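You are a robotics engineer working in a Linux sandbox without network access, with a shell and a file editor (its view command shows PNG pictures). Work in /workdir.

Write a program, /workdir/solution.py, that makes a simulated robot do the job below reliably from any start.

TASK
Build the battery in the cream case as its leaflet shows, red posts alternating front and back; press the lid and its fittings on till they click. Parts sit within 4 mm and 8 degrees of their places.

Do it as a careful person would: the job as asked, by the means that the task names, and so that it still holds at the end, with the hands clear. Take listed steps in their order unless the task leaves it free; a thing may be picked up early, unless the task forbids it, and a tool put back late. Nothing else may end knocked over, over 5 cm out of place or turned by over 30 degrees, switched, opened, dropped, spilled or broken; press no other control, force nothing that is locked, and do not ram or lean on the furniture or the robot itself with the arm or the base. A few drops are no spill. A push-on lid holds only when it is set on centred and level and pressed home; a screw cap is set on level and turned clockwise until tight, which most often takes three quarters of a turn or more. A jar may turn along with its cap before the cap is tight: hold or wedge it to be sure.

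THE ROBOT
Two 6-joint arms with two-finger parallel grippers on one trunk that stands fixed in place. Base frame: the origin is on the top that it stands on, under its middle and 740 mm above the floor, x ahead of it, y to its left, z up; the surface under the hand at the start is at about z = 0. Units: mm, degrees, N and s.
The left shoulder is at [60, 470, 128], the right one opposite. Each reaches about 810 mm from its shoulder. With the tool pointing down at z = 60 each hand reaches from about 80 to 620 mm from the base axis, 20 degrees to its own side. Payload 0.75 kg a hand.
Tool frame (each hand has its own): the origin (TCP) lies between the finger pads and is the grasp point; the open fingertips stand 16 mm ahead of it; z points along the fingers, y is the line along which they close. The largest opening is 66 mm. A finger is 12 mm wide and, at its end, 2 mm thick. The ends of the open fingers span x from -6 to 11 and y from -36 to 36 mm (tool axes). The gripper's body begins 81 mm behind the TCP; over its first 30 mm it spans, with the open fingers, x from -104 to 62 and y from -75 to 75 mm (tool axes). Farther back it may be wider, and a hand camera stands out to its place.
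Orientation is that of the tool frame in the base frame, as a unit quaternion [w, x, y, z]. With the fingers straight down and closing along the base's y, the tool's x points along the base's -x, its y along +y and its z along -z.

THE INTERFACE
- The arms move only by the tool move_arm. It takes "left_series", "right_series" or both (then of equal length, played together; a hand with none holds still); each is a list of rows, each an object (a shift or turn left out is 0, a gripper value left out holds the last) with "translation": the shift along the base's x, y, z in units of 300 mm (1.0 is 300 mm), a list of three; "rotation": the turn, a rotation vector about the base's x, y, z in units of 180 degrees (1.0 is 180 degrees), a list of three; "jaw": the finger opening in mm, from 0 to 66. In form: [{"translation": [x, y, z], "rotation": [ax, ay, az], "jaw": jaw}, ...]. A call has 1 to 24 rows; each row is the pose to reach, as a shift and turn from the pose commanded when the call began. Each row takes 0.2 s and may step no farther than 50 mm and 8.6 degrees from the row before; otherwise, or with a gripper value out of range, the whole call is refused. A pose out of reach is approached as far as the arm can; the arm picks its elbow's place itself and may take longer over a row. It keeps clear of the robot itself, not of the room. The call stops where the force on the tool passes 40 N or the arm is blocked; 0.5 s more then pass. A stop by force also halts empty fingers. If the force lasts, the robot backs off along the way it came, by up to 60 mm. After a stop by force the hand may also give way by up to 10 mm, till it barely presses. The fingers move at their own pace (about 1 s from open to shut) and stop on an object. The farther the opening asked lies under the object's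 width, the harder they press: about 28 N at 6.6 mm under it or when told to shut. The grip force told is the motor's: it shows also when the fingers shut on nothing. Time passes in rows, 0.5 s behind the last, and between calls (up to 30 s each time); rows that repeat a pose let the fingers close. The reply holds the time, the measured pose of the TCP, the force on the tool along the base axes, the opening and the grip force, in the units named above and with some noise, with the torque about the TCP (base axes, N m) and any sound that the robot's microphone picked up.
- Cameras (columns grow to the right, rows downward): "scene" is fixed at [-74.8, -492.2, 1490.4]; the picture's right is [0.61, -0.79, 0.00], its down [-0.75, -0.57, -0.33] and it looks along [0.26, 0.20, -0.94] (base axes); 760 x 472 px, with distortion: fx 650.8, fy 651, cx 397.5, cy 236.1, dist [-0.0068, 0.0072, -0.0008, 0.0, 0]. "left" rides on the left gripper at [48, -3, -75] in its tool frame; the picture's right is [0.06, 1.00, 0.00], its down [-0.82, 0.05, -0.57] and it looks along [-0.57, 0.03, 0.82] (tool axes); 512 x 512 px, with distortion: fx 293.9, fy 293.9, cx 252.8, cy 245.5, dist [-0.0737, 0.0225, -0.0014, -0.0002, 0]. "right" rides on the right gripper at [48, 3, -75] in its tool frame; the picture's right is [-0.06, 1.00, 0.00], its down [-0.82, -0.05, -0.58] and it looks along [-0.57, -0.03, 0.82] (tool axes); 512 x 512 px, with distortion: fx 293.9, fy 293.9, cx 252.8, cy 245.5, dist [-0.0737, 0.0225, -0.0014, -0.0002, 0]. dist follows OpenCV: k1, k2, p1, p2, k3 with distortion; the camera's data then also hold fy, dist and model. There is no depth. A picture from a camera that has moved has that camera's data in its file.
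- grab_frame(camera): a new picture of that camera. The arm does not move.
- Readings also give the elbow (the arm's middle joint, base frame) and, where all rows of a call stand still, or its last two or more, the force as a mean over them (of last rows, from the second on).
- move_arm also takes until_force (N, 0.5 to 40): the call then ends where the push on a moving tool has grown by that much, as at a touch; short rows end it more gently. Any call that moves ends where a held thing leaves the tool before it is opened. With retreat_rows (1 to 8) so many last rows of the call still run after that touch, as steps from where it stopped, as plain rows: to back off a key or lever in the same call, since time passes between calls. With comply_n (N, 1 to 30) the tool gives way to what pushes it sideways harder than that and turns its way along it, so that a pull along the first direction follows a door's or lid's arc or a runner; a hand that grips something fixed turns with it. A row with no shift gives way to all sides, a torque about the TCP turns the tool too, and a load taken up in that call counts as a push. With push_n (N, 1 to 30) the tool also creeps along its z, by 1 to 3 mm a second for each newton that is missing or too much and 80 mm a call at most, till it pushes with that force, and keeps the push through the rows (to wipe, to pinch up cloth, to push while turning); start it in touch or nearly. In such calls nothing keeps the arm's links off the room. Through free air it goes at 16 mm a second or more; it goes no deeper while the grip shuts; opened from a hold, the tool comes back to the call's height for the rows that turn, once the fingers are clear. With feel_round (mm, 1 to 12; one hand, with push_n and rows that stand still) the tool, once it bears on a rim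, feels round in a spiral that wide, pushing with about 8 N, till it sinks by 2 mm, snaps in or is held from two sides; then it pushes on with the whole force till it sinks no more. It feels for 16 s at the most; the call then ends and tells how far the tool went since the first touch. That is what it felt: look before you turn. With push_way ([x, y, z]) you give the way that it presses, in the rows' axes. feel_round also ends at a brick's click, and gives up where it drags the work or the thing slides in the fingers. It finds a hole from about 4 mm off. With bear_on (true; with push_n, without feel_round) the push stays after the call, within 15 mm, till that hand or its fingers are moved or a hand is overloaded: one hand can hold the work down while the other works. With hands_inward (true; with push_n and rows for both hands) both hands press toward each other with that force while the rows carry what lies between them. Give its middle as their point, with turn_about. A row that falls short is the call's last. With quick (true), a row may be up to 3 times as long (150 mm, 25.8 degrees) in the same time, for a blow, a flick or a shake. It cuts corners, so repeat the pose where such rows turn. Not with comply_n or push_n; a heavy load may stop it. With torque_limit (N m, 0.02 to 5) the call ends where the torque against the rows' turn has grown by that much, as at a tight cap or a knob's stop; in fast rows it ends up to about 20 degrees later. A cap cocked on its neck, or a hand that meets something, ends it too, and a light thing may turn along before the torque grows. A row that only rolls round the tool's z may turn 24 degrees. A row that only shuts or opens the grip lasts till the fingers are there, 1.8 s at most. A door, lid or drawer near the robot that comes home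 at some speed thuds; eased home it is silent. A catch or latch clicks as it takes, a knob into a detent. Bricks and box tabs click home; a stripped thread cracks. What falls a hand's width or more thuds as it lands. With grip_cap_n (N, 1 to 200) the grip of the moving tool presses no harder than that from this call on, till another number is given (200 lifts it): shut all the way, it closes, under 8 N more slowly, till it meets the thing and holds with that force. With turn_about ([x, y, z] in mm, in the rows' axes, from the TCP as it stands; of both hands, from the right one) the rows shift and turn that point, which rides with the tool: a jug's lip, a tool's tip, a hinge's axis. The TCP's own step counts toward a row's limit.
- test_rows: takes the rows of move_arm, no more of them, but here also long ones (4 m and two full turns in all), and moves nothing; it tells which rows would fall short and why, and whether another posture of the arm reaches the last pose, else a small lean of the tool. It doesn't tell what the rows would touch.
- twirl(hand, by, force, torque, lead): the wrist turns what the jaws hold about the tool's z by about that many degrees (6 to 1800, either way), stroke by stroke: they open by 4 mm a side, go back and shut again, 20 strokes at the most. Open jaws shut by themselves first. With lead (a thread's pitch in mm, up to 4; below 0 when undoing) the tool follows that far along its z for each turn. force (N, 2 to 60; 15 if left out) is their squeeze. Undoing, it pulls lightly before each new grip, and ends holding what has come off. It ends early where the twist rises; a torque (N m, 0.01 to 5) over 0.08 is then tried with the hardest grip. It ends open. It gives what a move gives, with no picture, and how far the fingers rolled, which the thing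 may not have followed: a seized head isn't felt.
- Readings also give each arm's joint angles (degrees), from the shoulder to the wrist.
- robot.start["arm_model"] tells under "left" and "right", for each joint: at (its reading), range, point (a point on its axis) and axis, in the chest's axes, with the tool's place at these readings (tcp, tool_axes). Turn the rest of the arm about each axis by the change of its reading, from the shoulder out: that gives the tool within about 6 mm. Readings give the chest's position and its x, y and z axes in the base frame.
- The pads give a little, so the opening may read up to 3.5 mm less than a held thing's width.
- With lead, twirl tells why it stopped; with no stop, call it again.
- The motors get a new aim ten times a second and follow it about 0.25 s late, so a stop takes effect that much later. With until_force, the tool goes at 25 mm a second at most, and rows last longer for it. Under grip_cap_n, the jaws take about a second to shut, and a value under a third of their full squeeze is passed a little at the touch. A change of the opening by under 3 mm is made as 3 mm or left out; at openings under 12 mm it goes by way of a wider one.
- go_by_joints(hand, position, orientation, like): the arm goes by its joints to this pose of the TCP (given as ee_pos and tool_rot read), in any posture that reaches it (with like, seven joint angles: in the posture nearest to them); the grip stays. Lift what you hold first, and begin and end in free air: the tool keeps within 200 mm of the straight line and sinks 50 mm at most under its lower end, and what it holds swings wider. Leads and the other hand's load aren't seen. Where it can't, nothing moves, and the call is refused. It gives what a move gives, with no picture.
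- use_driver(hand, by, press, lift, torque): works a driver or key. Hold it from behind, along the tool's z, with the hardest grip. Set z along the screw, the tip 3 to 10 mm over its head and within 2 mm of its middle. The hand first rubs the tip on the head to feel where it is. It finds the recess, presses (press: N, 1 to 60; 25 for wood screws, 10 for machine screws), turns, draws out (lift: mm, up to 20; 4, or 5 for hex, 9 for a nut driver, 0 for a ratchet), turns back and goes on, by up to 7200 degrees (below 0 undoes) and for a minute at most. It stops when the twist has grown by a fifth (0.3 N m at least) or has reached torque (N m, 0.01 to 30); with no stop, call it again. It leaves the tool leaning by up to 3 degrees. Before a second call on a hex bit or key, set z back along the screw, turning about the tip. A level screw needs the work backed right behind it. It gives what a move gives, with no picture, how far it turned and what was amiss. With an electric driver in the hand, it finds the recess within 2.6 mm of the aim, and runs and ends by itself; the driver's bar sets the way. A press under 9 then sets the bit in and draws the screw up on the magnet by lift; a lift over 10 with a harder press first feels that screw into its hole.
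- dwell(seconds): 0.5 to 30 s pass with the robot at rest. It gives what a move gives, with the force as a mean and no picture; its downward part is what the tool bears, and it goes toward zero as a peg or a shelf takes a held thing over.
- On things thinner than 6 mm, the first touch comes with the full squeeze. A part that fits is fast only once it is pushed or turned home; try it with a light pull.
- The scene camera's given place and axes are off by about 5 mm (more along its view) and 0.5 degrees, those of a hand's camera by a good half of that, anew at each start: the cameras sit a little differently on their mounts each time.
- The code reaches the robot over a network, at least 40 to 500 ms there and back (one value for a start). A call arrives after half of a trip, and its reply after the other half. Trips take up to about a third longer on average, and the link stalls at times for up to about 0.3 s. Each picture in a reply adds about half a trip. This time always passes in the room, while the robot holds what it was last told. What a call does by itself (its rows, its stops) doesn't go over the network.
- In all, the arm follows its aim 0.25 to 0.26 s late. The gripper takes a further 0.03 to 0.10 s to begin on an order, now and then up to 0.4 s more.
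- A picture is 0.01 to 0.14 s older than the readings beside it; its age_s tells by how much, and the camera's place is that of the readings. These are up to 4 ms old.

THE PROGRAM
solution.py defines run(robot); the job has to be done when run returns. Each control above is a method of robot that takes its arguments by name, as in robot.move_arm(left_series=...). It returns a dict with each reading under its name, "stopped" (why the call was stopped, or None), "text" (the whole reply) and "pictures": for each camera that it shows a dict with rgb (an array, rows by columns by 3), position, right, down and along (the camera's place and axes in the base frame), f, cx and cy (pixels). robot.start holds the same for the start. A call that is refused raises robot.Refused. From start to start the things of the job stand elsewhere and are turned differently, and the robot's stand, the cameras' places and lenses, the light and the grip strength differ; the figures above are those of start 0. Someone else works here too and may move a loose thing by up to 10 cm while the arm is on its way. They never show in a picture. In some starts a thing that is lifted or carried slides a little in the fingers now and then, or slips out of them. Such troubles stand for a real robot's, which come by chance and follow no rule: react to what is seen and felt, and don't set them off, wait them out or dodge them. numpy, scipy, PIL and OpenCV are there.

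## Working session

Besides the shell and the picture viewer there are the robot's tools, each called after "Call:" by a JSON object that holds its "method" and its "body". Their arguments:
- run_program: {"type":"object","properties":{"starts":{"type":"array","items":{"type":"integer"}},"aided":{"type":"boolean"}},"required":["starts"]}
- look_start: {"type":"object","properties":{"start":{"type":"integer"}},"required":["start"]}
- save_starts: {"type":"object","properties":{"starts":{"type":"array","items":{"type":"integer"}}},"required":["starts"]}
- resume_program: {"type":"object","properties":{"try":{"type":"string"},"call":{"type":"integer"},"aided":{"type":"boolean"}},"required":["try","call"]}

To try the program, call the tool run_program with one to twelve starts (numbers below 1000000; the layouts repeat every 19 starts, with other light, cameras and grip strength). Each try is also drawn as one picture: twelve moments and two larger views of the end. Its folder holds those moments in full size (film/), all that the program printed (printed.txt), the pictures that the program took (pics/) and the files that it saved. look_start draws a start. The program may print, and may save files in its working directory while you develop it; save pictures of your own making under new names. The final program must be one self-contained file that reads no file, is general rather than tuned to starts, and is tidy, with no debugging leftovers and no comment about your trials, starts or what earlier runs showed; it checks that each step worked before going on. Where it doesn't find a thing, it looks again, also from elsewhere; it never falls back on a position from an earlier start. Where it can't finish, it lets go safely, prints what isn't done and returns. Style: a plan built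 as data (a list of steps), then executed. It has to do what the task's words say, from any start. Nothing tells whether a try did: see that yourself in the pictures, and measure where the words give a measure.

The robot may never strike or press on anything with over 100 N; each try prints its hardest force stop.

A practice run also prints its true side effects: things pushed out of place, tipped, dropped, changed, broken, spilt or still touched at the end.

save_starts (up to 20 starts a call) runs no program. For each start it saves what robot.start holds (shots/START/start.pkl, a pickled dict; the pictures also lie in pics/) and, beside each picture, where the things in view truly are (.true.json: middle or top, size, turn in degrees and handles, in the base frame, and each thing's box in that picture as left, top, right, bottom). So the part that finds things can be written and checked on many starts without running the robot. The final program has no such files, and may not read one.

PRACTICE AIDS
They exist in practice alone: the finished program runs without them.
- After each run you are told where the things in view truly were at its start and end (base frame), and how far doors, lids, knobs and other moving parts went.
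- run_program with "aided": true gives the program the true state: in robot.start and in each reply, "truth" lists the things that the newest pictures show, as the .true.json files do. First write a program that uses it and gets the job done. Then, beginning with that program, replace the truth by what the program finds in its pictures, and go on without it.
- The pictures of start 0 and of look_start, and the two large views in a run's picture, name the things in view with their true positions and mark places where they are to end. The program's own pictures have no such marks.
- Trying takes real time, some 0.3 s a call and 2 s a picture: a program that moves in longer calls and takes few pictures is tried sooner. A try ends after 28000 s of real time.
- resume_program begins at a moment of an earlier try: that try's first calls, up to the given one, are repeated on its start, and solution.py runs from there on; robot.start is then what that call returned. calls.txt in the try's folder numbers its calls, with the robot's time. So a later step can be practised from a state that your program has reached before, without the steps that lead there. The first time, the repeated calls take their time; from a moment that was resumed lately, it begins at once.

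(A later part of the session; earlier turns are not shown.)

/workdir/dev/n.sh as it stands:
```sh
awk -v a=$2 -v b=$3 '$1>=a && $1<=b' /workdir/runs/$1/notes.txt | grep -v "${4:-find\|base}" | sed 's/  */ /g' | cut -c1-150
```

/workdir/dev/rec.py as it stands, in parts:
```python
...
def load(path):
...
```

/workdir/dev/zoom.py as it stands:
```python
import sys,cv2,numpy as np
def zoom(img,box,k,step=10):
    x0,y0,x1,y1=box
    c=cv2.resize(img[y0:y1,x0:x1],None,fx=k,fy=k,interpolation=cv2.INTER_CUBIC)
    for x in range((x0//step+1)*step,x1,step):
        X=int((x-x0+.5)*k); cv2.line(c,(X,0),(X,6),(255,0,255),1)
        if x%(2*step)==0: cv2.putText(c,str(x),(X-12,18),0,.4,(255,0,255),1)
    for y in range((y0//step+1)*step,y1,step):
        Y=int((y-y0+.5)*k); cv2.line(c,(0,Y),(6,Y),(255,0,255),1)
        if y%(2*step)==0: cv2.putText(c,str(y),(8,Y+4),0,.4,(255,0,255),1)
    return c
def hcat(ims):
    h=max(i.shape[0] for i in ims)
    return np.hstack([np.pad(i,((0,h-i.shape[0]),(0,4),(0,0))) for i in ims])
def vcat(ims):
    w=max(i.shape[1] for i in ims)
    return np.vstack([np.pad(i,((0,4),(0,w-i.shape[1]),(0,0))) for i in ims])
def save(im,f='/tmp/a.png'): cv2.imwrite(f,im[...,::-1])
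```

Call:
{"method": "run_program", "body": {"starts": [191,194,195,196,197,198,199,200,201,202], "aided": true}}

```text
start 191: the program ran to its end; ended at 1450 s after 923 calls; force stops 0; side effects: none; picture: runs/061_start191/film.png
truly, at the start (base frame, mm): empty battery case middle [303.0, -92.0, 46.0], turned -88.0 degrees; plate pack middle [269.0, 170.0, 60.0], turned -87.0 degrees; plate pack middle [477.0, 61.0, 52.0], turned 176.0 degrees; plate pack middle [131.0, -44.0, 52.0], turned -66.0 degrees; plate pack middle [194.0, 285.0, 52.0], turned 21.0 degrees; plate pack middle [98.0, 188.0, 52.0], turned -84.0 degrees; plate pack middle [66.0, 80.0, 52.0], turned -119.0 degrees; cell link middle [406.0, -257.0, 5.0], turned 60.0 degrees; cell link middle [539.0, -408.0, 5.0], turned 94.0 degrees; cell link middle [235.0, -404.0, 5.0], turned 83.0 degrees; cell link middle [338.0, -435.0, 5.0], turned 134.0 degrees; cell link middle [333.0, -356.0, 5.0], turned -28.0 degrees; terminal pillar middle [54.0, -198.0, 20.0], turned -62.0 degrees; terminal pillar middle [281.0, -514.0, 20.0], turned -72.0 degrees; blue battery lid middle [435.0, -103.0, 20.0], turned -82.0 degrees; yellow vent strip middle [20.0, -282.0, 10.0], turned -38.0 degrees
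truly, at the end (base frame, mm): empty battery case middle [304.0, -91.0, 46.0], turned -88.0 degrees; plate pack middle [301.0, -50.0, 57.0], turned 92.0 degrees; plate pack middle [303.0, -106.0, 57.0], turned 92.0 degrees; plate pack middle [302.0, -21.0, 57.0], turned -88.0 degrees; plate pack middle [306.0, -161.0, 57.0], turned 92.0 degrees; plate pack middle [305.0, -133.0, 57.0], turned -89.0 degrees; plate pack middle [303.0, -77.0, 57.0], turned -88.0 degrees; cell link middle [280.0, -64.0, 98.0], turned 92.0 degrees; cell link middle [282.0, -120.0, 98.0], turned 92.0 degrees; cell link middle [324.0, -34.0, 98.0], turned -88.0 degrees; cell link middle [326.0, -90.0, 98.0], turned 92.0 degrees; terminal pillar middle [279.0, -22.0, 113.0], turned 49.0 degrees; blue battery lid middle [304.0, -91.0, 108.0], turned -88.0 degrees; yellow vent strip middle [311.0, -49.0, 129.0], turned 92.0 degrees; yellow vent strip middle [314.0, -133.0, 129.0], turned -88.0 degrees; green charge eye middle [278.0, -106.0, 127.0], turned -40.0 degrees
Setback with the link from cell 2 to 3: the link is not where it was.
The battery is built.

start 194: the program ran to its end; ended at 1301 s after 999 calls; force stops 0; side effects: none; picture: runs/061_start194/film.png
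truly, at the start (base frame, mm): empty battery case middle [241.0, -109.0, 46.0], turned 93.0 degrees; plate pack middle [240.0, 232.0, 52.0], turned -95.0 degrees; plate pack middle [180.0, 176.0, 56.0], turned 114.0 degrees; plate pack middle [464.0, 109.0, 52.0], turned -5.0 degrees; plate pack middle [509.0, 209.0, 52.0], turned 59.0 degrees; plate pack middle [154.0, 29.0, 52.0], turned -44.0 degrees; plate pack middle [371.0, 60.0, 60.0], turned -90.0 degrees; cell link middle [125.0, -64.0, 5.0], turned 79.0 degrees; cell link middle [87.0, -160.0, 5.0], turned 63.0 degrees; cell link middle [393.0, -543.0, 5.0], turned 119.0 degrees; cell link middle [333.0, -497.0, 5.0], turned -27.0 degrees; cell link middle [64.0, -345.0, 5.0], turned 42.0 degrees; terminal pillar middle [185.0, -369.0, 20.0], turned -127.0 degrees; terminal pillar middle [116.0, -360.0, 20.0], turned 177.0 degrees; blue battery lid middle [393.0, -108.0, 20.0], turned -63.0 degrees; yellow vent strip middle [318.0, -258.0, 10.0], turned 175.0 degrees
truly, at the end (base frame, mm): empty battery case middle [242.0, -107.0, 46.0], turned 93.0 degrees; plate pack middle [242.0, -92.0, 57.0], turned -87.0 degrees; plate pack middle [241.0, -64.0, 57.0], turned 93.0 degrees; plate pack middle [239.0, -36.0, 57.0], turned -87.0 degrees; plate pack middle [243.0, -121.0, 57.0], turned 93.0 degrees; cell link middle [266.0, -132.0, 98.0], turned 93.0 degrees; blue battery lid middle [242.0, -107.0, 108.0], turned 93.0 degrees; yellow vent strip middle [235.0, -150.0, 129.0], turned 93.0 degrees; yellow vent strip middle [231.0, -66.0, 129.0], turned -87.0 degrees; green charge eye middle [267.0, -92.0, 127.0], turned -169.0 degrees; red post cap middle [268.0, -176.0, 127.0], turned -119.0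 degrees; black post cap middle [260.0, -36.0, 127.0], turned 73.0 degrees; refilled battery middle [298.0, 480.0, 58.0], turned -90.0 degrees; red terminal boot middle [343.0, 350.0, 15.0], turned -90.0 degrees; brass thumb nut middle [284.0, 350.0, 6.0], turned -90.0 degrees; terminal spacer middle [230.0, 350.0, 5.0], turned -90.0 degrees
Setback with the link from cell 4 to 5: the link is not where it was.
The battery is built.

start 195: the program ran to its end; ended at 1206 s after 982 calls; force stops 1, the hardest at 40 N; side effects: none; picture: runs/061_start195/film.png
truly, at the start (base frame, mm): empty battery case middle [211.0, -153.0, 46.0], turned 172.0 degrees; plate pack middle [178.0, 197.0, 56.0], turned 92.0 degrees; plate pack middle [265.0, 122.0, 60.0], turned -90.0 degrees; plate pack middle [481.0, 125.0, 52.0], turned 150.0 degrees; plate pack middle [165.0, 119.0, 52.0], turned -152.0 degrees; plate pack middle [90.0, -47.0, 52.0], turned 4.0 degrees; plate pack middle [283.0, -24.0, 52.0], turned -159.0 degrees; cell link middle [418.0, -360.0, 5.0], turned 108.0 degrees; cell link middle [292.0, -323.0, 5.0], turned -134.0 degrees; cell link middle [121.0, -301.0, 5.0], turned 47.0 degrees; cell link middle [202.0, -302.0, 5.0], turned -174.0 degrees; cell link middle [181.0, -363.0, 5.0], turned 75.0 degrees; terminal pillar middle [362.0, -350.0, 20.0], turned 138.0 degrees; terminal pillar middle [415.0, -275.0, 20.0], turned 83.0 degrees; blue battery lid middle [382.0, -99.0, 20.0], turned -93.0 degrees; yellow vent strip middle [480.0, -258.0, 10.0], turned -89.0 degrees
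truly, at the end (base frame, mm): empty battery case middle [211.0, -153.0, 46.0], turned 172.0 degrees; plate pack middle [198.0, -150.0, 57.0], turned -8.0 degrees; plate pack middle [253.0, -159.0, 57.0], turned -7.0 degrees; plate pack middle [142.0, -142.0, 57.0], turned -8.0 degrees; plate pack middle [170.0, -147.0, 57.0], turned 172.0 degrees; plate pack middle [281.0, -163.0, 57.0], turned 172.0 degrees; plate pack middle [225.0, -155.0, 57.0], turned 172.0 degrees; cell link middle [265.0, -182.0, 98.0], turned 172.0 degrees; cell link middle [243.0, -135.0, 98.0], turned -8.0 degrees; blue battery lid middle [211.0, -153.0, 108.0], turned 172.0 degrees; yellow vent strip middle [168.0, -156.0, 129.0], turned 172.0 degrees; yellow vent strip middle [251.0, -168.0, 129.0], turned -8.0 degrees; green charge eye middle [201.0, -125.0, 127.0], turned -177.0 degrees; red post cap middle [284.0, -141.0, 127.0], turned -174.0 degrees; black post cap middle [145.0, -121.0, 127.0], turned -56.0 degrees; refilled battery middle [298.0, 480.0, 58.0], turned -90.0 degrees
Setback with the link from cell 5 to 6: the link is not where it was.
The battery is built.

start 196: the program ran to its end; ended at 1247 s after 1022 calls; force stops 1, the hardest at 40 N; side effects: none; picture: runs/061_start196/film.png
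truly, at the start (base frame, mm): empty battery case middle [262.0, -135.0, 46.0], turned -92.0 degrees; plate pack middle [459.0, 145.0, 52.0], turned 10.0 degrees; plate pack middle [167.0, 89.0, 52.0], turned -35.0 degrees; plate pack middle [140.0, -181.0, 52.0], turned -164.0 degrees; plate pack middle [161.0, 242.0, 52.0], turned 59.0 degrees; plate pack middle [480.0, 51.0, 52.0], turned -162.0 degrees; plate pack middle [241.0, 13.0, 52.0], turned 97.0 degrees; cell link middle [385.0, -261.0, 5.0], turned 160.0 degrees; cell link middle [352.0, -324.0, 5.0], turned 16.0 degrees; cell link middle [58.0, -191.0, 5.0], turned -30.0 degrees; cell link middle [170.0, 7.0, 5.0], turned -100.0 degrees; cell link middle [206.0, -532.0, 5.0], turned -11.0 degrees; terminal pillar middle [228.0, -285.0, 20.0], turned 47.0 degrees; terminal pillar middle [185.0, -471.0, 20.0], turned -9.0 degrees; blue battery lid middle [460.0, -119.0, 20.0], turned -93.0 degrees; yellow vent strip middle [142.0, -60.0, 10.0], turned -21.0 degrees
truly, at the end (base frame, mm): empty battery case middle [262.0, -134.0, 46.0], turned -93.0 degrees; plate pack middle [258.0, -203.0, 57.0], turned 87.0 degrees; cell link middle [287.0, -79.0, 98.0], turned -92.0 degrees; cell link middle [241.0, -105.0, 98.0], turned -92.0 degrees; blue battery lid middle [262.0, -134.0, 108.0], turned -92.0 degrees; yellow vent strip middle [269.0, -176.0, 129.0], turned -93.0 degrees; yellow vent strip middle [273.0, -92.0, 129.0], turned -92.0 degrees; green charge eye middle [235.0, -146.0, 128.0], turned 13.0 degrees; red post cap middle [243.0, -63.0, 127.0], turned -123.0 degrees; black post cap middle [237.0, -203.0, 127.0], turned -35.0 degrees; refilled battery middle [298.0, 480.0, 58.0],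 turned -90.0 degrees; red terminal boot middle [343.0, 350.0, 15.0], turned -90.0 degrees; brass thumb nut middle [284.0, 350.0, 6.0], turned -90.0 degrees; black terminal boot middle [343.0, 294.0, 15.0], turned -90.0 degrees; terminal spacer middle [230.0, 350.0, 5.0], turned -90.0 degrees; brass thumb nut middle [284.0, 294.0, 6.0], turned -90.0 degrees
Setback with the pack in cell 3: the pack slipped out of the fingers.
The battery is built.

start 197: the program ran to its end; ended at 1113 s after 924 calls; force stops 0; side effects: none; picture: runs/061_start197/film.png
truly, at the start (base frame, mm): empty battery case middle [273.0, -110.0, 46.0], turned -90.0 degrees; plate pack middle [140.0, -15.0, 52.0], turned 67.0 degrees; plate pack middle [98.0, 78.0, 52.0], turned -103.0 degrees; plate pack middle [188.0, -236.0, 52.0], turned -109.0 degrees; plate pack middle [458.0, 180.0, 52.0], turned 26.0 degrees; plate pack middle [123.0, 247.0, 52.0], turned 125.0 degrees; plate pack middle [355.0, -111.0, 52.0], turned 175.0 degrees; cell link middle [25.0, -336.0, 5.0], turned 40.0 degrees; cell link middle [133.0, -81.0, 5.0], turned -150.0 degrees; cell link middle [487.0, -331.0, 5.0], turned 123.0 degrees; cell link middle [397.0, -423.0, 5.0], turned 168.0 degrees; cell link middle [345.0, -371.0, 5.0], turned -133.0 degrees; terminal pillar middle [306.0, -438.0, 20.0], turned -120.0 degrees; terminal pillar middle [293.0, -280.0, 20.0], turned -165.0 degrees; blue battery lid middle [447.0, -106.0, 20.0], turned -89.0 degrees; yellow vent strip middle [189.0, -119.0, 10.0], turned 101.0 degrees
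truly, at the end (base frame, mm): empty battery case middle [273.0, -111.0, 46.0], turned -90.0 degrees; plate pack middle [273.0, -97.0, 57.0], turned -90.0 degrees; plate pack middle [274.0, -69.0, 57.0], turned 90.0 degrees; plate pack middle [273.0, -41.0, 57.0], turned -90.0 degrees; plate pack middle [273.0, -181.0, 57.0], turned 90.0 degrees; plate pack middle [273.0, -125.0, 57.0], turned 90.0 degrees; plate pack middle [273.0, -154.0, 57.0], turned -90.0 degrees; cell link middle [296.0, -167.0, 98.0], turned -90.0 degrees; cell link middle [251.0, -83.0, 98.0], turned -90.0 degrees; cell link middle [295.0, -110.0, 98.0], turned -90.0 degrees; cell link middle [296.0, -54.0, 98.0], turned -90.0 degrees; terminal pillar middle [251.0, -40.0, 113.0], turned 179.0 degrees; terminal pillar middle [250.0, -180.0, 113.0], turned -45.0 degrees; blue battery lid middle [273.0, -111.0, 108.0], turned -91.0 degrees; yellow vent strip middle [283.0, -69.0, 129.0], turned 89.0 degrees; yellow vent strip middle [282.0, -153.0, 129.0], turned 89.0 degrees
The battery is built.

start 198: the program ran to its end; ended at 1114 s after 910 calls; force stops 0; side effects: none; picture: runs/061_start198/film.png
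truly, at the start (base frame, mm): empty battery case middle [276.0, -132.0, 46.0], turned -92.0 degrees; plate pack middle [136.0, 219.0, 52.0], turned -20.0 degrees; plate pack middle [494.0, 175.0, 52.0], turned -24.0 degrees; plate pack middle [101.0, -78.0, 52.0], turned 19.0 degrees; plate pack middle [371.0, 184.0, 60.0], turned -90.0 degrees; plate pack middle [481.0, 80.0, 52.0], turned 170.0 degrees; plate pack middle [371.0, 60.0, 60.0], turned -90.0 degrees; cell link middle [381.0, -231.0, 5.0], turned 177.0 degrees; cell link middle [371.0, -402.0, 5.0], turned 113.0 degrees; cell link middle [489.0, -362.0, 5.0], turned -26.0 degrees; cell link middle [288.0, -481.0, 5.0], turned -88.0 degrees; cell link middle [189.0, -57.0, 5.0], turned -41.0 degrees; terminal pillar middle [242.0, 3.0, 20.0], turned -21.0 degrees; blue battery lid middle [456.0, -85.0, 20.0], turned -92.0 degrees; yellow vent strip middle [22.0, -269.0, 10.0], turned -159.0 degrees; yellow vent strip middle [301.0, -387.0, 10.0], turned -100.0 degrees
truly, at the end (base frame, mm): empty battery case middle [276.0, -135.0, 46.0], turned -92.0 degrees; plate pack middle [278.0, -93.0, 57.0], turned 88.0 degrees; plate pack middle [274.0, -204.0, 57.0], turned 88.0 degrees; plate pack middle [279.0, -66.0, 57.0], turned -92.0 degrees; cell link middle [255.0, -107.0, 98.0], turned 88.0 degrees; terminal pillar middle [252.0, -203.0, 113.0], turned 37.0 degrees; blue battery lid middle [276.0, -135.0, 108.0], turned -92.0 degrees; yellow vent strip middle [286.0, -93.0, 129.0], turned 88.0 degrees; yellow vent strip middle [284.0, -177.0, 129.0], turned 88.0 degrees; green charge eye middle [250.0, -148.0, 127.0], turned 18.0 degrees; red post cap middle [256.0, -64.0, 127.0], turned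 45.0 degrees; black post cap middle [252.0, -204.0, 127.0], turned -89.0 degrees; refilled battery middle [298.0, 480.0, 58.0], turned -90.0 degrees; red terminal boot middle [343.0, 350.0, 15.0], turned -90.0 degrees; brass thumb nut middle [284.0, 350.0, 6.0], turned -90.0 degrees; terminal spacer middle [230.0, 350.0, 5.0], turned -90.0 degrees
The battery is built.

start 199: the program ran to its end; ended at 1429 s after 1036 calls; force stops 0; side effects: none; picture: runs/061_start199/film.png
truly, at the start (base frame, mm): empty battery case middle [273.0, -110.0, 46.0], turned -90.0 degrees; plate pack middle [106.0, 186.0, 52.0], turned -139.0 degrees; plate pack middle [181.0, 112.0, 56.0], turned 102.0 degrees; plate pack middle [232.0, 242.0, 52.0], turned -80.0 degrees; plate pack middle [396.0, 249.0, 56.0], turned -179.0 degrees; plate pack middle [453.0, 170.0, 52.0], turned -174.0 degrees; plate pack middle [175.0, -56.0, 52.0], turned -47.0 degrees; cell link middle [371.0, -309.0, 5.0], turned -118.0 degrees; cell link middle [259.0, -420.0, 5.0], turned -89.0 degrees; cell link middle [449.0, -393.0, 5.0], turned 8.0 degrees; cell link middle [175.0, -405.0, 5.0], turned 32.0 degrees; cell link middle [231.0, -516.0, 5.0], turned 41.0 degrees; terminal pillar middle [449.0, -327.0, 20.0], turned 87.0 degrees; terminal pillar middle [200.0, -351.0, 20.0], turned 155.0 degrees; blue battery lid middle [411.0, -115.0, 20.0], turned 85.0 degrees; yellow vent strip middle [283.0, -267.0, 10.0], turned -136.0 degrees
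truly, at the end (base frame, mm): empty battery case middle [274.0, -110.0, 46.0], turned -89.0 degrees; blue battery lid middle [274.0, -110.0, 108.0], turned -89.0 degrees; yellow vent strip middle [283.0, -151.0, 129.0], turned 91.0 degrees; yellow vent strip middle [282.0, -67.0, 129.0], turned -89.0 degrees; green charge eye middle [248.0, -124.0, 127.0], turned 16.0 degrees; red post cap middle [250.0, -40.0, 127.0], turned -11.0 degrees; black post cap middle [253.0, -180.0, 127.0], turned 20.0 degrees; refilled battery middle [298.0, 480.0, 58.0], turned -90.0 degrees; red terminal boot middle [343.0, 350.0, 15.0], turned -90.0 degrees; brass thumb nut middle [284.0, 350.0, 6.0], turned -90.0 degrees; black terminal boot middle [343.0, 294.0, 15.0], turned -90.0 degrees; terminal spacer middle [230.0, 350.0, 5.0], turned -90.0 degrees; brass thumb nut middle [284.0, 294.0, 6.0], turned -90.0 degrees; white vent filter middle [403.0, 322.0, 9.0], turned -90.0 degrees; terminal spacer middle [230.0, 294.0, 5.0], turned -90.0 degrees; leaflet middle [582.0, 480.0, 133.0], turned -90.0 degrees
Setback with the link from cell 4 to 5: the right arm cannot get down to the link.
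Setback with the charge eye: the eye is not where it was.
The battery is built.

start 200: the program ran to its end; ended at 1109 s after 887 calls; force stops 0; side effects: none; picture: runs/061_start200/film.png
truly, at the start (base frame, mm): empty battery case middle [273.0, -110.0, 46.0], turned -90.0 degrees; plate pack middle [164.0, 249.0, 52.0], turned -96.0 degrees; plate pack middle [113.0, 180.0, 52.0], turned -159.0 degrees; plate pack middle [118.0, -257.0, 52.0], turned 111.0 degrees; plate pack middle [423.0, 256.0, 52.0], turned 107.0 degrees; plate pack middle [168.0, -53.0, 52.0], turned -93.0 degrees; plate pack middle [520.0, 169.0, 52.0], turned -108.0 degrees; cell link middle [213.0, -239.0, 5.0], turned -17.0 degrees; cell link middle [336.0, -401.0, 5.0], turned -152.0 degrees; cell link middle [475.0, -392.0, 5.0], turned 168.0 degrees; cell link middle [251.0, -301.0, 5.0], turned -158.0 degrees; cell link middle [351.0, -136.0, 5.0], turned -151.0 degrees; terminal pillar middle [403.0, -383.0, 20.0], turned 82.0 degrees; terminal pillar middle [155.0, -194.0, 20.0], turned -65.0 degrees; blue battery lid middle [439.0, -96.0, 20.0], turned -92.0 degrees; yellow vent strip middle [431.0, -289.0, 10.0], turned 87.0 degrees
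truly, at the end (base frame, mm): empty battery case middle [273.0, -108.0, 46.0], turned -90.0 degrees; plate pack middle [274.0, -65.0, 57.0], turned 90.0 degrees; plate pack middle [273.0, -37.0, 57.0], turned -90.0 degrees; plate pack middle [274.0, -177.0, 57.0], turned 90.0 degrees; plate pack middle [273.0, -93.0, 57.0], turned -90.0 degrees; plate pack middle [274.0, -121.0, 57.0], turned 90.0 degrees; blue battery lid middle [273.0, -108.0, 108.0], turned -90.0 degrees; yellow vent strip middle [282.0, -150.0, 129.0], turned -91.0 degrees; yellow vent strip middle [283.0, -66.0, 129.0], turned 89.0 degrees; green charge eye middle [247.0, -121.0, 127.0], turned -92.0 degrees; red post cap middle [252.0, -37.0, 127.0], turned -22.0 degrees; black post cap middle [251.0, -177.0, 127.0], turned 134.0 degrees; refilled battery middle [298.0, 480.0, 58.0], turned -90.0 degrees; red terminal boot middle [343.0, 350.0, 15.0], turned -90.0 degrees; black terminal boot middle [343.0, 294.0, 15.0], turned -90.0 degrees; terminal spacer middle [230.0, 350.0, 5.0], turned -90.0 degrees
The battery is built.

start 201: the program ran to its end; ended at 1143 s after 935 calls; force stops 0; side effects: none; picture: runs/061_start201/film.png
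truly, at the start (base frame, mm): empty battery case middle [295.0, -135.0, 46.0], turned 112.0 degrees; plate pack middle [192.0, -53.0, 52.0], turned 4.0 degrees; plate pack middle [214.0, 287.0, 19.0], turned 81.0 degrees; plate pack middle [91.0, 47.0, 56.0], turned 108.0 degrees; plate pack middle [457.0, 24.0, 52.0], turned 107.0 degrees; plate pack middle [229.0, 128.0, 60.0], turned 91.0 degrees; plate pack middle [436.0, 141.0, 52.0], turned 41.0 degrees; cell link middle [416.0, -429.0, 5.0], turned -104.0 degrees; cell link middle [361.0, -363.0, 5.0], turned 179.0 degrees; cell link middle [284.0, -413.0, 5.0], turned 127.0 degrees; cell link middle [230.0, -406.0, 5.0], turned -91.0 degrees; cell link middle [532.0, -311.0, 5.0], turned 18.0 degrees; terminal pillar middle [346.0, -313.0, 20.0], turned -180.0 degrees; terminal pillar middle [141.0, -273.0, 20.0], turned -116.0 degrees; blue battery lid middle [440.0, -106.0, 20.0], turned -89.0 degrees; yellow vent strip middle [231.0, -321.0, 10.0], turned -42.0 degrees
truly, at the end (base frame, mm): empty battery case middle [296.0, -134.0, 46.0], turned 112.0 degrees; plate pack middle [270.0, -70.0, 57.0], turned -68.0 degrees; plate pack middle [302.0, -147.0, 57.0], turned 112.0 degrees; plate pack middle [281.0, -94.0, 57.0], turned 112.0 degrees; plate pack middle [292.0, -120.0, 57.0], turned -68.0 degrees; blue battery lid middle [296.0, -134.0, 108.0], turned 112.0 degrees; yellow vent strip middle [304.0, -176.0, 129.0], turned -68.0 degrees; yellow vent strip middle [272.0, -98.0, 129.0], turned -68.0 degrees; green charge eye middle [315.0, -111.0, 128.0], turned 41.0 degrees; red post cap middle [343.0, -190.0, 127.0], turned -2.0 degrees; black post cap middle [291.0, -61.0, 127.0],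 turned 86.0 degrees; refilled battery middle [298.0, 480.0, 58.0], turned -90.0 degrees; red terminal boot middle [343.0, 350.0, 15.0], turned -90.0 degrees; brass thumb nut middle [284.0, 350.0, 6.0], turned -90.0 degrees; black terminal boot middle [343.0, 294.0, 15.0], turned -90.0 degrees; terminal spacer middle [230.0, 350.0, 5.0], turned -90.0 degrees
The battery is built.

start 202: the program ran to its end; ended at 1306 s after 927 calls; force stops 0; side effects: none; picture: runs/061_start202/film.png
truly, at the start (base frame, mm): empty battery case middle [263.0, -86.0, 46.0], turned -87.0 degrees; plate pack middle [130.0, 113.0, 52.0], turned -44.0 degrees; plate pack middle [265.0, 122.0, 60.0], turned -90.0 degrees; plate pack middle [146.0, 230.0, 52.0], turned -101.0 degrees; plate pack middle [482.0, 209.0, 52.0], turned -17.0 degrees; plate pack middle [472.0, 97.0, 52.0], turned 159.0 degrees; plate pack middle [139.0, -34.0, 52.0], turned -8.0 degrees; cell link middle [111.0, -217.0, 5.0], turned -113.0 degrees; cell link middle [243.0, -244.0, 5.0], turned -122.0 degrees; cell link middle [388.0, -340.0, 5.0], turned -61.0 degrees; cell link middle [349.0, -220.0, 5.0], turned -174.0 degrees; cell link middle [251.0, -382.0, 5.0], turned -113.0 degrees; terminal pillar middle [162.0, -241.0, 20.0], turned -125.0 degrees; terminal pillar middle [469.0, -376.0, 20.0], turned 151.0 degrees; blue battery lid middle [444.0, -205.0, 20.0], turned 83.0 degrees; yellow vent strip middle [117.0, -329.0, 10.0], turned 11.0 degrees
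truly, at the end (base frame, mm): empty battery case middle [264.0, -84.0, 46.0], turned -87.0 degrees; plate pack middle [262.0, -70.0, 57.0], turned -87.0 degrees; plate pack middle [266.0, -125.0, 57.0], turned -87.0 degrees; plate pack middle [265.0, -98.0, 57.0], turned 93.0 degrees; plate pack middle [268.0, -154.0, 57.0], turned 93.0 degrees; plate pack middle [259.0, -14.0, 57.0], turned -87.0 degrees; blue battery lid middle [264.0, -84.0, 108.0], turned -87.0 degrees; yellow vent strip middle [275.0, -126.0, 129.0], turned -87.0 degrees; yellow vent strip middle [270.0, -42.0, 129.0], turned -87.0 degrees; green charge eye middle [238.0, -100.0, 127.0], turned 47.0 degrees; red post cap middle [238.0, -16.0, 127.0], turned -160.0 degrees; black post cap middle [245.0, -155.0, 127.0], turned -103.0 degrees; refilled battery middle [298.0, 480.0, 58.0], turned -90.0 degrees; red terminal boot middle [343.0, 350.0, 15.0], turned -90.0 degrees; black terminal boot middle [343.0, 294.0, 15.0], turned -90.0 degrees; brass thumb nut middle [284.0, 294.0, 6.0], turned -90.0 degrees
Setback with the link from cell 1 to 2: the link is not where it was.
The battery is built.
```

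```bash
cd /workdir/dev; python3 m4.py 061 | cut -c1-200; grep -h "inward" ../runs/061*/notes.txt | sed 's/  */ /g' | cut -c1-110
```

```text
== 061_start191 61 cpu {'snap': 6} relays 6 push 0 sunk 21 lowered 19
    558  896 TROUBLE link from cell 2 to 3 the link is not where it was
== 061_start194 91 cpu {'snap': 6} relays 8 push 1 sunk 22 lowered 19
    642  877 TROUBLE link from cell 4 to 5 the link is not where it was
== 061_start195 68 cpu {'snap': 6} relays 6 push 0 sunk 19 lowered 19
    536  686 TROUBLE link from cell 5 to 6 the link is not where it was
   stop 829 in row 2 (right hand): the force on the tool passed its limit at 40 [204, -129, 142] [66, 5, 0, 101, 3, 76, 44]
== 061_start196 151 cpu {'snap': 6} relays 6 push 2 sunk 20 lowered 20
    180  250 TROUBLE pack in cell 3 the pack slipped out of the fingers
   stop 179 in row 6 (right hand): the held thing left the tool; the commanded  [236, 5, 190] [69, 23, 0, 67, 2, 80, -28]
   stop 680 in row 9 (right hand): the force on the tool passed its limit at 40 [238, -485, 23] [18, 4, 0, 139, -21, 70, -18]
== 061_start197 68 cpu {'snap': 6} relays 6 push 0 sunk 22 lowered 20
== 061_start198 58 cpu {'snap': 6} relays 5 push 0 sunk 20 lowered 19
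== 061_start199 93 cpu {'snap': 6} relays 6 push 0 sunk 23 lowered 22
    583  842 TROUBLE link from cell 4 to 5 the right arm cannot get down to the link
    750 1062 TROUBLE charge eye the eye is not where it was
== 061_start200 64 cpu {'snap': 6} relays 4 push 0 sunk 24 lowered 19
== 061_start201 81 cpu {'snap': 6} relays 6 push 0 sunk 20 lowered 20
== 061_start202 67 cpu {'snap': 6} relays 6 push 0 sunk 21 lowered 19
    481  716 TROUBLE link from cell 1 to 2 the link is not where it was
 696 1104 inward [ 50.59 -199.64 71.04 -155.93 -89.63 0.34] [ 175. -149.64 86.04]
 799 1251 inward [ 16.17 -280.72 63.78 53.45 151.79 -10.2 ] [ 175. -230.72 78.78]
 501 695 inward [ 91.78 -160.73 52.61 93.22 -153.91 0.23] [ 135. -160.73 67.61]
 625 855 inward [ 17.65 -297.95 53.1 156.16 -67.75 27.39] [ 175. -247.95 68.1 ]
 666 906 inward [ 37.52 -232.1 53.29 -153.12 -92.84 -0.39] [ 135. -182.1 68.29]
 736 991 not inward [ 125.92 -348.86 59.95 76.24 -132.28 20.6 ]
 480 613 inward [ 126.93 -301.23 56.37 155.93 67.27 -26.13] [ 135. -251.23 71.37]
 557 739 inward [ 51.82 -187.24 51.99 173.13 -46.3 0.57] [ 135. -187.24 66.99]
 963 1176 inward [ 127.89 -329.24 58.43 109.68 -109.58 30.36] [ 135. -279.24 73.43]
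 472 590 inward [128.9 -84.9 53.6 173.81 46.39 -0.02] [175. -84.9 68.6]
 533 662 inward [ 52.09 -311.72 52.14 51.3 -141.47 14.37] [ 175. -361.72 67.14]
 635 804 inward [ 110.44 -164.94 71.82 89.89 155.77 -0.21] [ 175. -164.94 86.82]
 780 955 inward [ 23.2 -268.03 64.52 166.49 29.57 -43.52] [ 175. -318.03 79.52]
 617 881 inward [ 102.35 -149.71 52.41 126.94 -127.24 1.02] [ 175. -149.71 67.41]
 510 749 inward [ 112.12 -214.97 53.07 -97.91 150.76 -1.05] [ 175. -164.97 68.07]
```

```bash
cd /workdir/dev; ./n.sh 061_start196 655 700 | cut -c1-170; ./n.sh 061_start195 818 836 | cut -c1-170; python3 - <<'E'
from lab import *
L=load('/workdir/runs/061_start196/log.pkl')
for i in range(664,690):
    n,k,r=L[i]
    if n=='move_arm':
        s=k['right_series']; print(i,len(s),(np.array(s[-1]['translation'])*300).round(),np.round(r['right_ee_pos']),r['right_wrist_force'],r['right_width'],(r['stopped'] or '')[:20])
    else: print(i,n)
E
```

```text
 657 841 see 0.76 [-1.96 1.1 9.5 0.01 -0.09 -0.06]
 659 844 see 0.77 [-0.7 0.53 3.61 0.12 -0.11 -0.05]
 661 847 see 0.72 [-0.62 -0.12 3.61 -0.04 -0.16 -0.01]
 662 848 sunk 6.1 [-2.3, -3.7, 1.1]
 664 849 lowered 0.85 [-0.3 -0.02 -0.67 0.01 -0.06 0.09] [2.4, 5.1, 7.2] None
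 668 854 inspect 0.83 85 0.00 [-0.57 -0.05 -0.35 0.02 -0.04 0.15]
 668 854 STEP 10 link from cell 4 to 5 cpu 126
 669 854 push link [ 204.73 -528.53 0.13 0.13 -0.07 168.86] [ 224.36 -524.52 21.38] [ 234.02 -475.47 21.38] 145.0
 671 861 confirm link 0.68 69 0.68 69 [-0.95 -0.31 -0.05 -0. -0.01 -0.16]
 683 876 anchor jump [ 1.06 -0.58 -1.43 0.1 0.04 0.02] 875.9
 685 877 confirm link 0.58 73 0.58 73 [ 0.73 -0.49 0. 0.01 0.02 -0.14]
 685 877 push link [ 213.32 -486.09 0.08 0.12 -0.06 168.55] [ 232.47 -487.06 23. ] [ 239.42 -452.75 23. ] 158.00000000000003
 687 884 confirm link 0.57 103 0.57 103 [ 0.55 -0.21 0.03 0. -0.02 0.32]
 700 898 confirm link 0.86 104 0.86 104 [-1.02 6.97 -0.12 0.04 -0.03 23.54]
 700 898 direct [ 218.37 -463.66 -0.02 -0.18 0.04 -167.59] 0.4 170
 818 1012 see 0.65 [-1.02 -0.58 4.49 0.69 0.18 0.16]
 820 1016 see 0.62 [-0.47 -0.18 4.17 0.78 0.16 0.04]
 821 1017 sunk 2.1 [-1.3, -3.1, 7.3]
 823 1018 lowered 0.73 [-0.06 0.06 3.53 0.22 0. -0.1 ] [0.7, -0.2, 16.9] None
 824 1019 press 12 [1.7, 2.5, 13.1] [-0.03 -0.11 0.09 0.12 -0.12 0.01] 1
 825 1020 press 19 [3.3, 7.1, 22.1] [ 0.23 -0.38 1.92 0.07 0.25 0.11] 1
 826 1021 press 25 [2.2, 6.1, 22.4] [ 0.04 -0.1 -0. -0.11 -0.02 -0. ] 1
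 827 1022 press 29 [3.0, 5.6, 30.9] [0. 0. 0. 0. 0. 0.] 1
 828 1023 press 32 [2.2, 4.7, 29.7] [0. 0. 0. 0. 0. 0.] 1
 829 1024 press 35 [0.4, 0.7, 3.9] [ 0.19 0.1 -0.02 0.14 -0.21 0.11] 1
 833 1029 anchor jump [-0.33 -0.55 -0.03 0.13 -0.09 0.11] 1029.2
 835 1030 inspect 0.76 38 0.00 [ 0.23 0.48 0.54 -0.06 0.06 0. ]
664 grab_frame
665 2 [0. 0. 0.] [ 243. -101.  108.] [2.3, 4.6, 1.9] 24.9 
666 5 [-1. -1. 79.] [ 243. -102.  180.] [0.1, 0.7, -4.1] 24.9 
667 2 [ 4.  6. 48.] [246. -96. 236.] [-3.9, -8.0, -4.5] 65.4 
668 grab_frame
669 test_rows
670 16 [  15. -438.  -54.] [ 263. -531.  185.] [6.8, 1.0, 1.2] 39.6 
671 grab_frame
672 2 [0. 0. 0.] [ 263. -532.  184.] [5.2, 0.8, -1.2] 0.0 
673 9 [ -25.   10. -131.] [ 237. -522.   58.] [0.7, 0.9, 3.5] 0.0 
674 1 [ 2. -0.  0.] [ 237. -522.   57.] [1.2, 0.3, 0.7] 0.0 
675 3 [-10.  -8. -30.] [ 229. -530.   28.] [0.8, 0.5, 3.9] 0.0 
676 1 [ 2. -1.  0.] [ 229. -532.   27.] [2.4, 0.7, -0.5] 0.0 
677 1 [-1.  2.  1.] [ 229. -531.   28.] [1.0, -0.9, -1.3] 0.0 
678 1 [-5. -1. -7.] [ 224. -531.   23.] [-0.2, -0.5, 1.9] 0.0 
679 grab_frame
680 9 [17. 52.  1.] [ 238. -485.   23.] [0.8, 0.0, -1.2] 0.0 stopped in row 9 (ri
681 grab_frame
682 8 [ 45.  -5. 167.] [ 283. -488.  183.] [0.6, 0.1, -4.6] 0.0 
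683 go_by_joints
684 2 [0. 0. 0.] [ 283. -489.  185.] [7.5, 1.6, 1.6] 39.9 
685 grab_frame
686 5 [ -5. -11.  -5.] [ 278. -501.  180.] [6.7, 0.3, 2.1] 39.9 
687 grab_frame
688 2 [0. 0. 0.] [ 278. -500.  181.] [7.1, -0.6, 1.6] 0.0 
689 9 [ -44.    6. -127.] [ 234. -494.   58.] [1.0, -0.4, 3.6] 0.0 
```

```bash
cd /workdir/dev; python3 show.py 061_start196 679 681 685; python3 - <<'E'
from lab import *
L=load('/workdir/runs/061_start196/log.pkl')
print(L[680][2]['stopped']); print(L[680][2]['text'][-700:])
E
./n.sh 061_start195 835 860 | cut -c1-170
```

```text
stopped in row 9 (right hand): the force on the tool passed its limit at 40 N (the readings are from after the stop); the commanded pose is now the measured one
05.3, -5.9]
left_elbow: [33.0, 477.1, 432.9]
right_ee_pos: [237.6, -484.8, 23.0]
right_tool_rot: [-0.275, -0.394, 0.864, -0.148]
right_wrist_force: [0.8, 0.0, -1.2]
right_moment: [-0.1, 0.04, 0.03]
right_width: 0.0
right_gripper_force: 0.1
right_joint angles: [17.8, 4.0, 0.0, 138.8, -21.4, 69.6, -18.0]
right_elbow: [137.2, -444.8, 422.9]
right joints allow a turn about the tool's z of: [190.0, -150.0]
chest position: [0.0, 0.0, 128.2]
chest axes: [[1.0, 0.0, 0.0], [0.0, 1.0, 0.0], [0.0, 0.0, 1.0]]
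stops so far: 1, the hardest at 40 N
stopped in row 9 (right hand): the force on the tool passed its limit at 40 N (the readings are from after the stop); the commanded pose is now the measured one
 835 1030 inspect 0.76 38 0.00 [ 0.23 0.48 0.54 -0.06 0.06 0. ]
 839 1035 press 12 [-0.2, -0.3, 11.9] [ 0.3 -0.1 2.51 0.25 0.25 0.25] 1
 840 1036 press 19 [2.7, 5.7, 20.6] [-0.15 0.12 1.93 -0.1 0.21 -0. ] 2
 844 1040 inspect 0.78 30 0.00 [-0.15 -0.26 0.08 0.05 -0.01 0. ]
 844 1040 STEP 15 vent strip at the + end cpu 62
 845 1040 direct [ 260.69 -472.39 0.08 0.18 -0.06 117.66] 0.3 180
 848 1043 confirm strip 0.8 119 0.8 119 [ 0.72 -0.67 -0.07 0.11 -0. 0.1 ]
 850 1045 confirm strip 0.82 204 0.82 85 [-0.25 0.06 -0.45 0. -0.19 0.06]
 856 1050 confirm strip 0.8 83 0.8 83 [ 0.29 -0.37 -0.14 0.02 -0.5 0.11]
```

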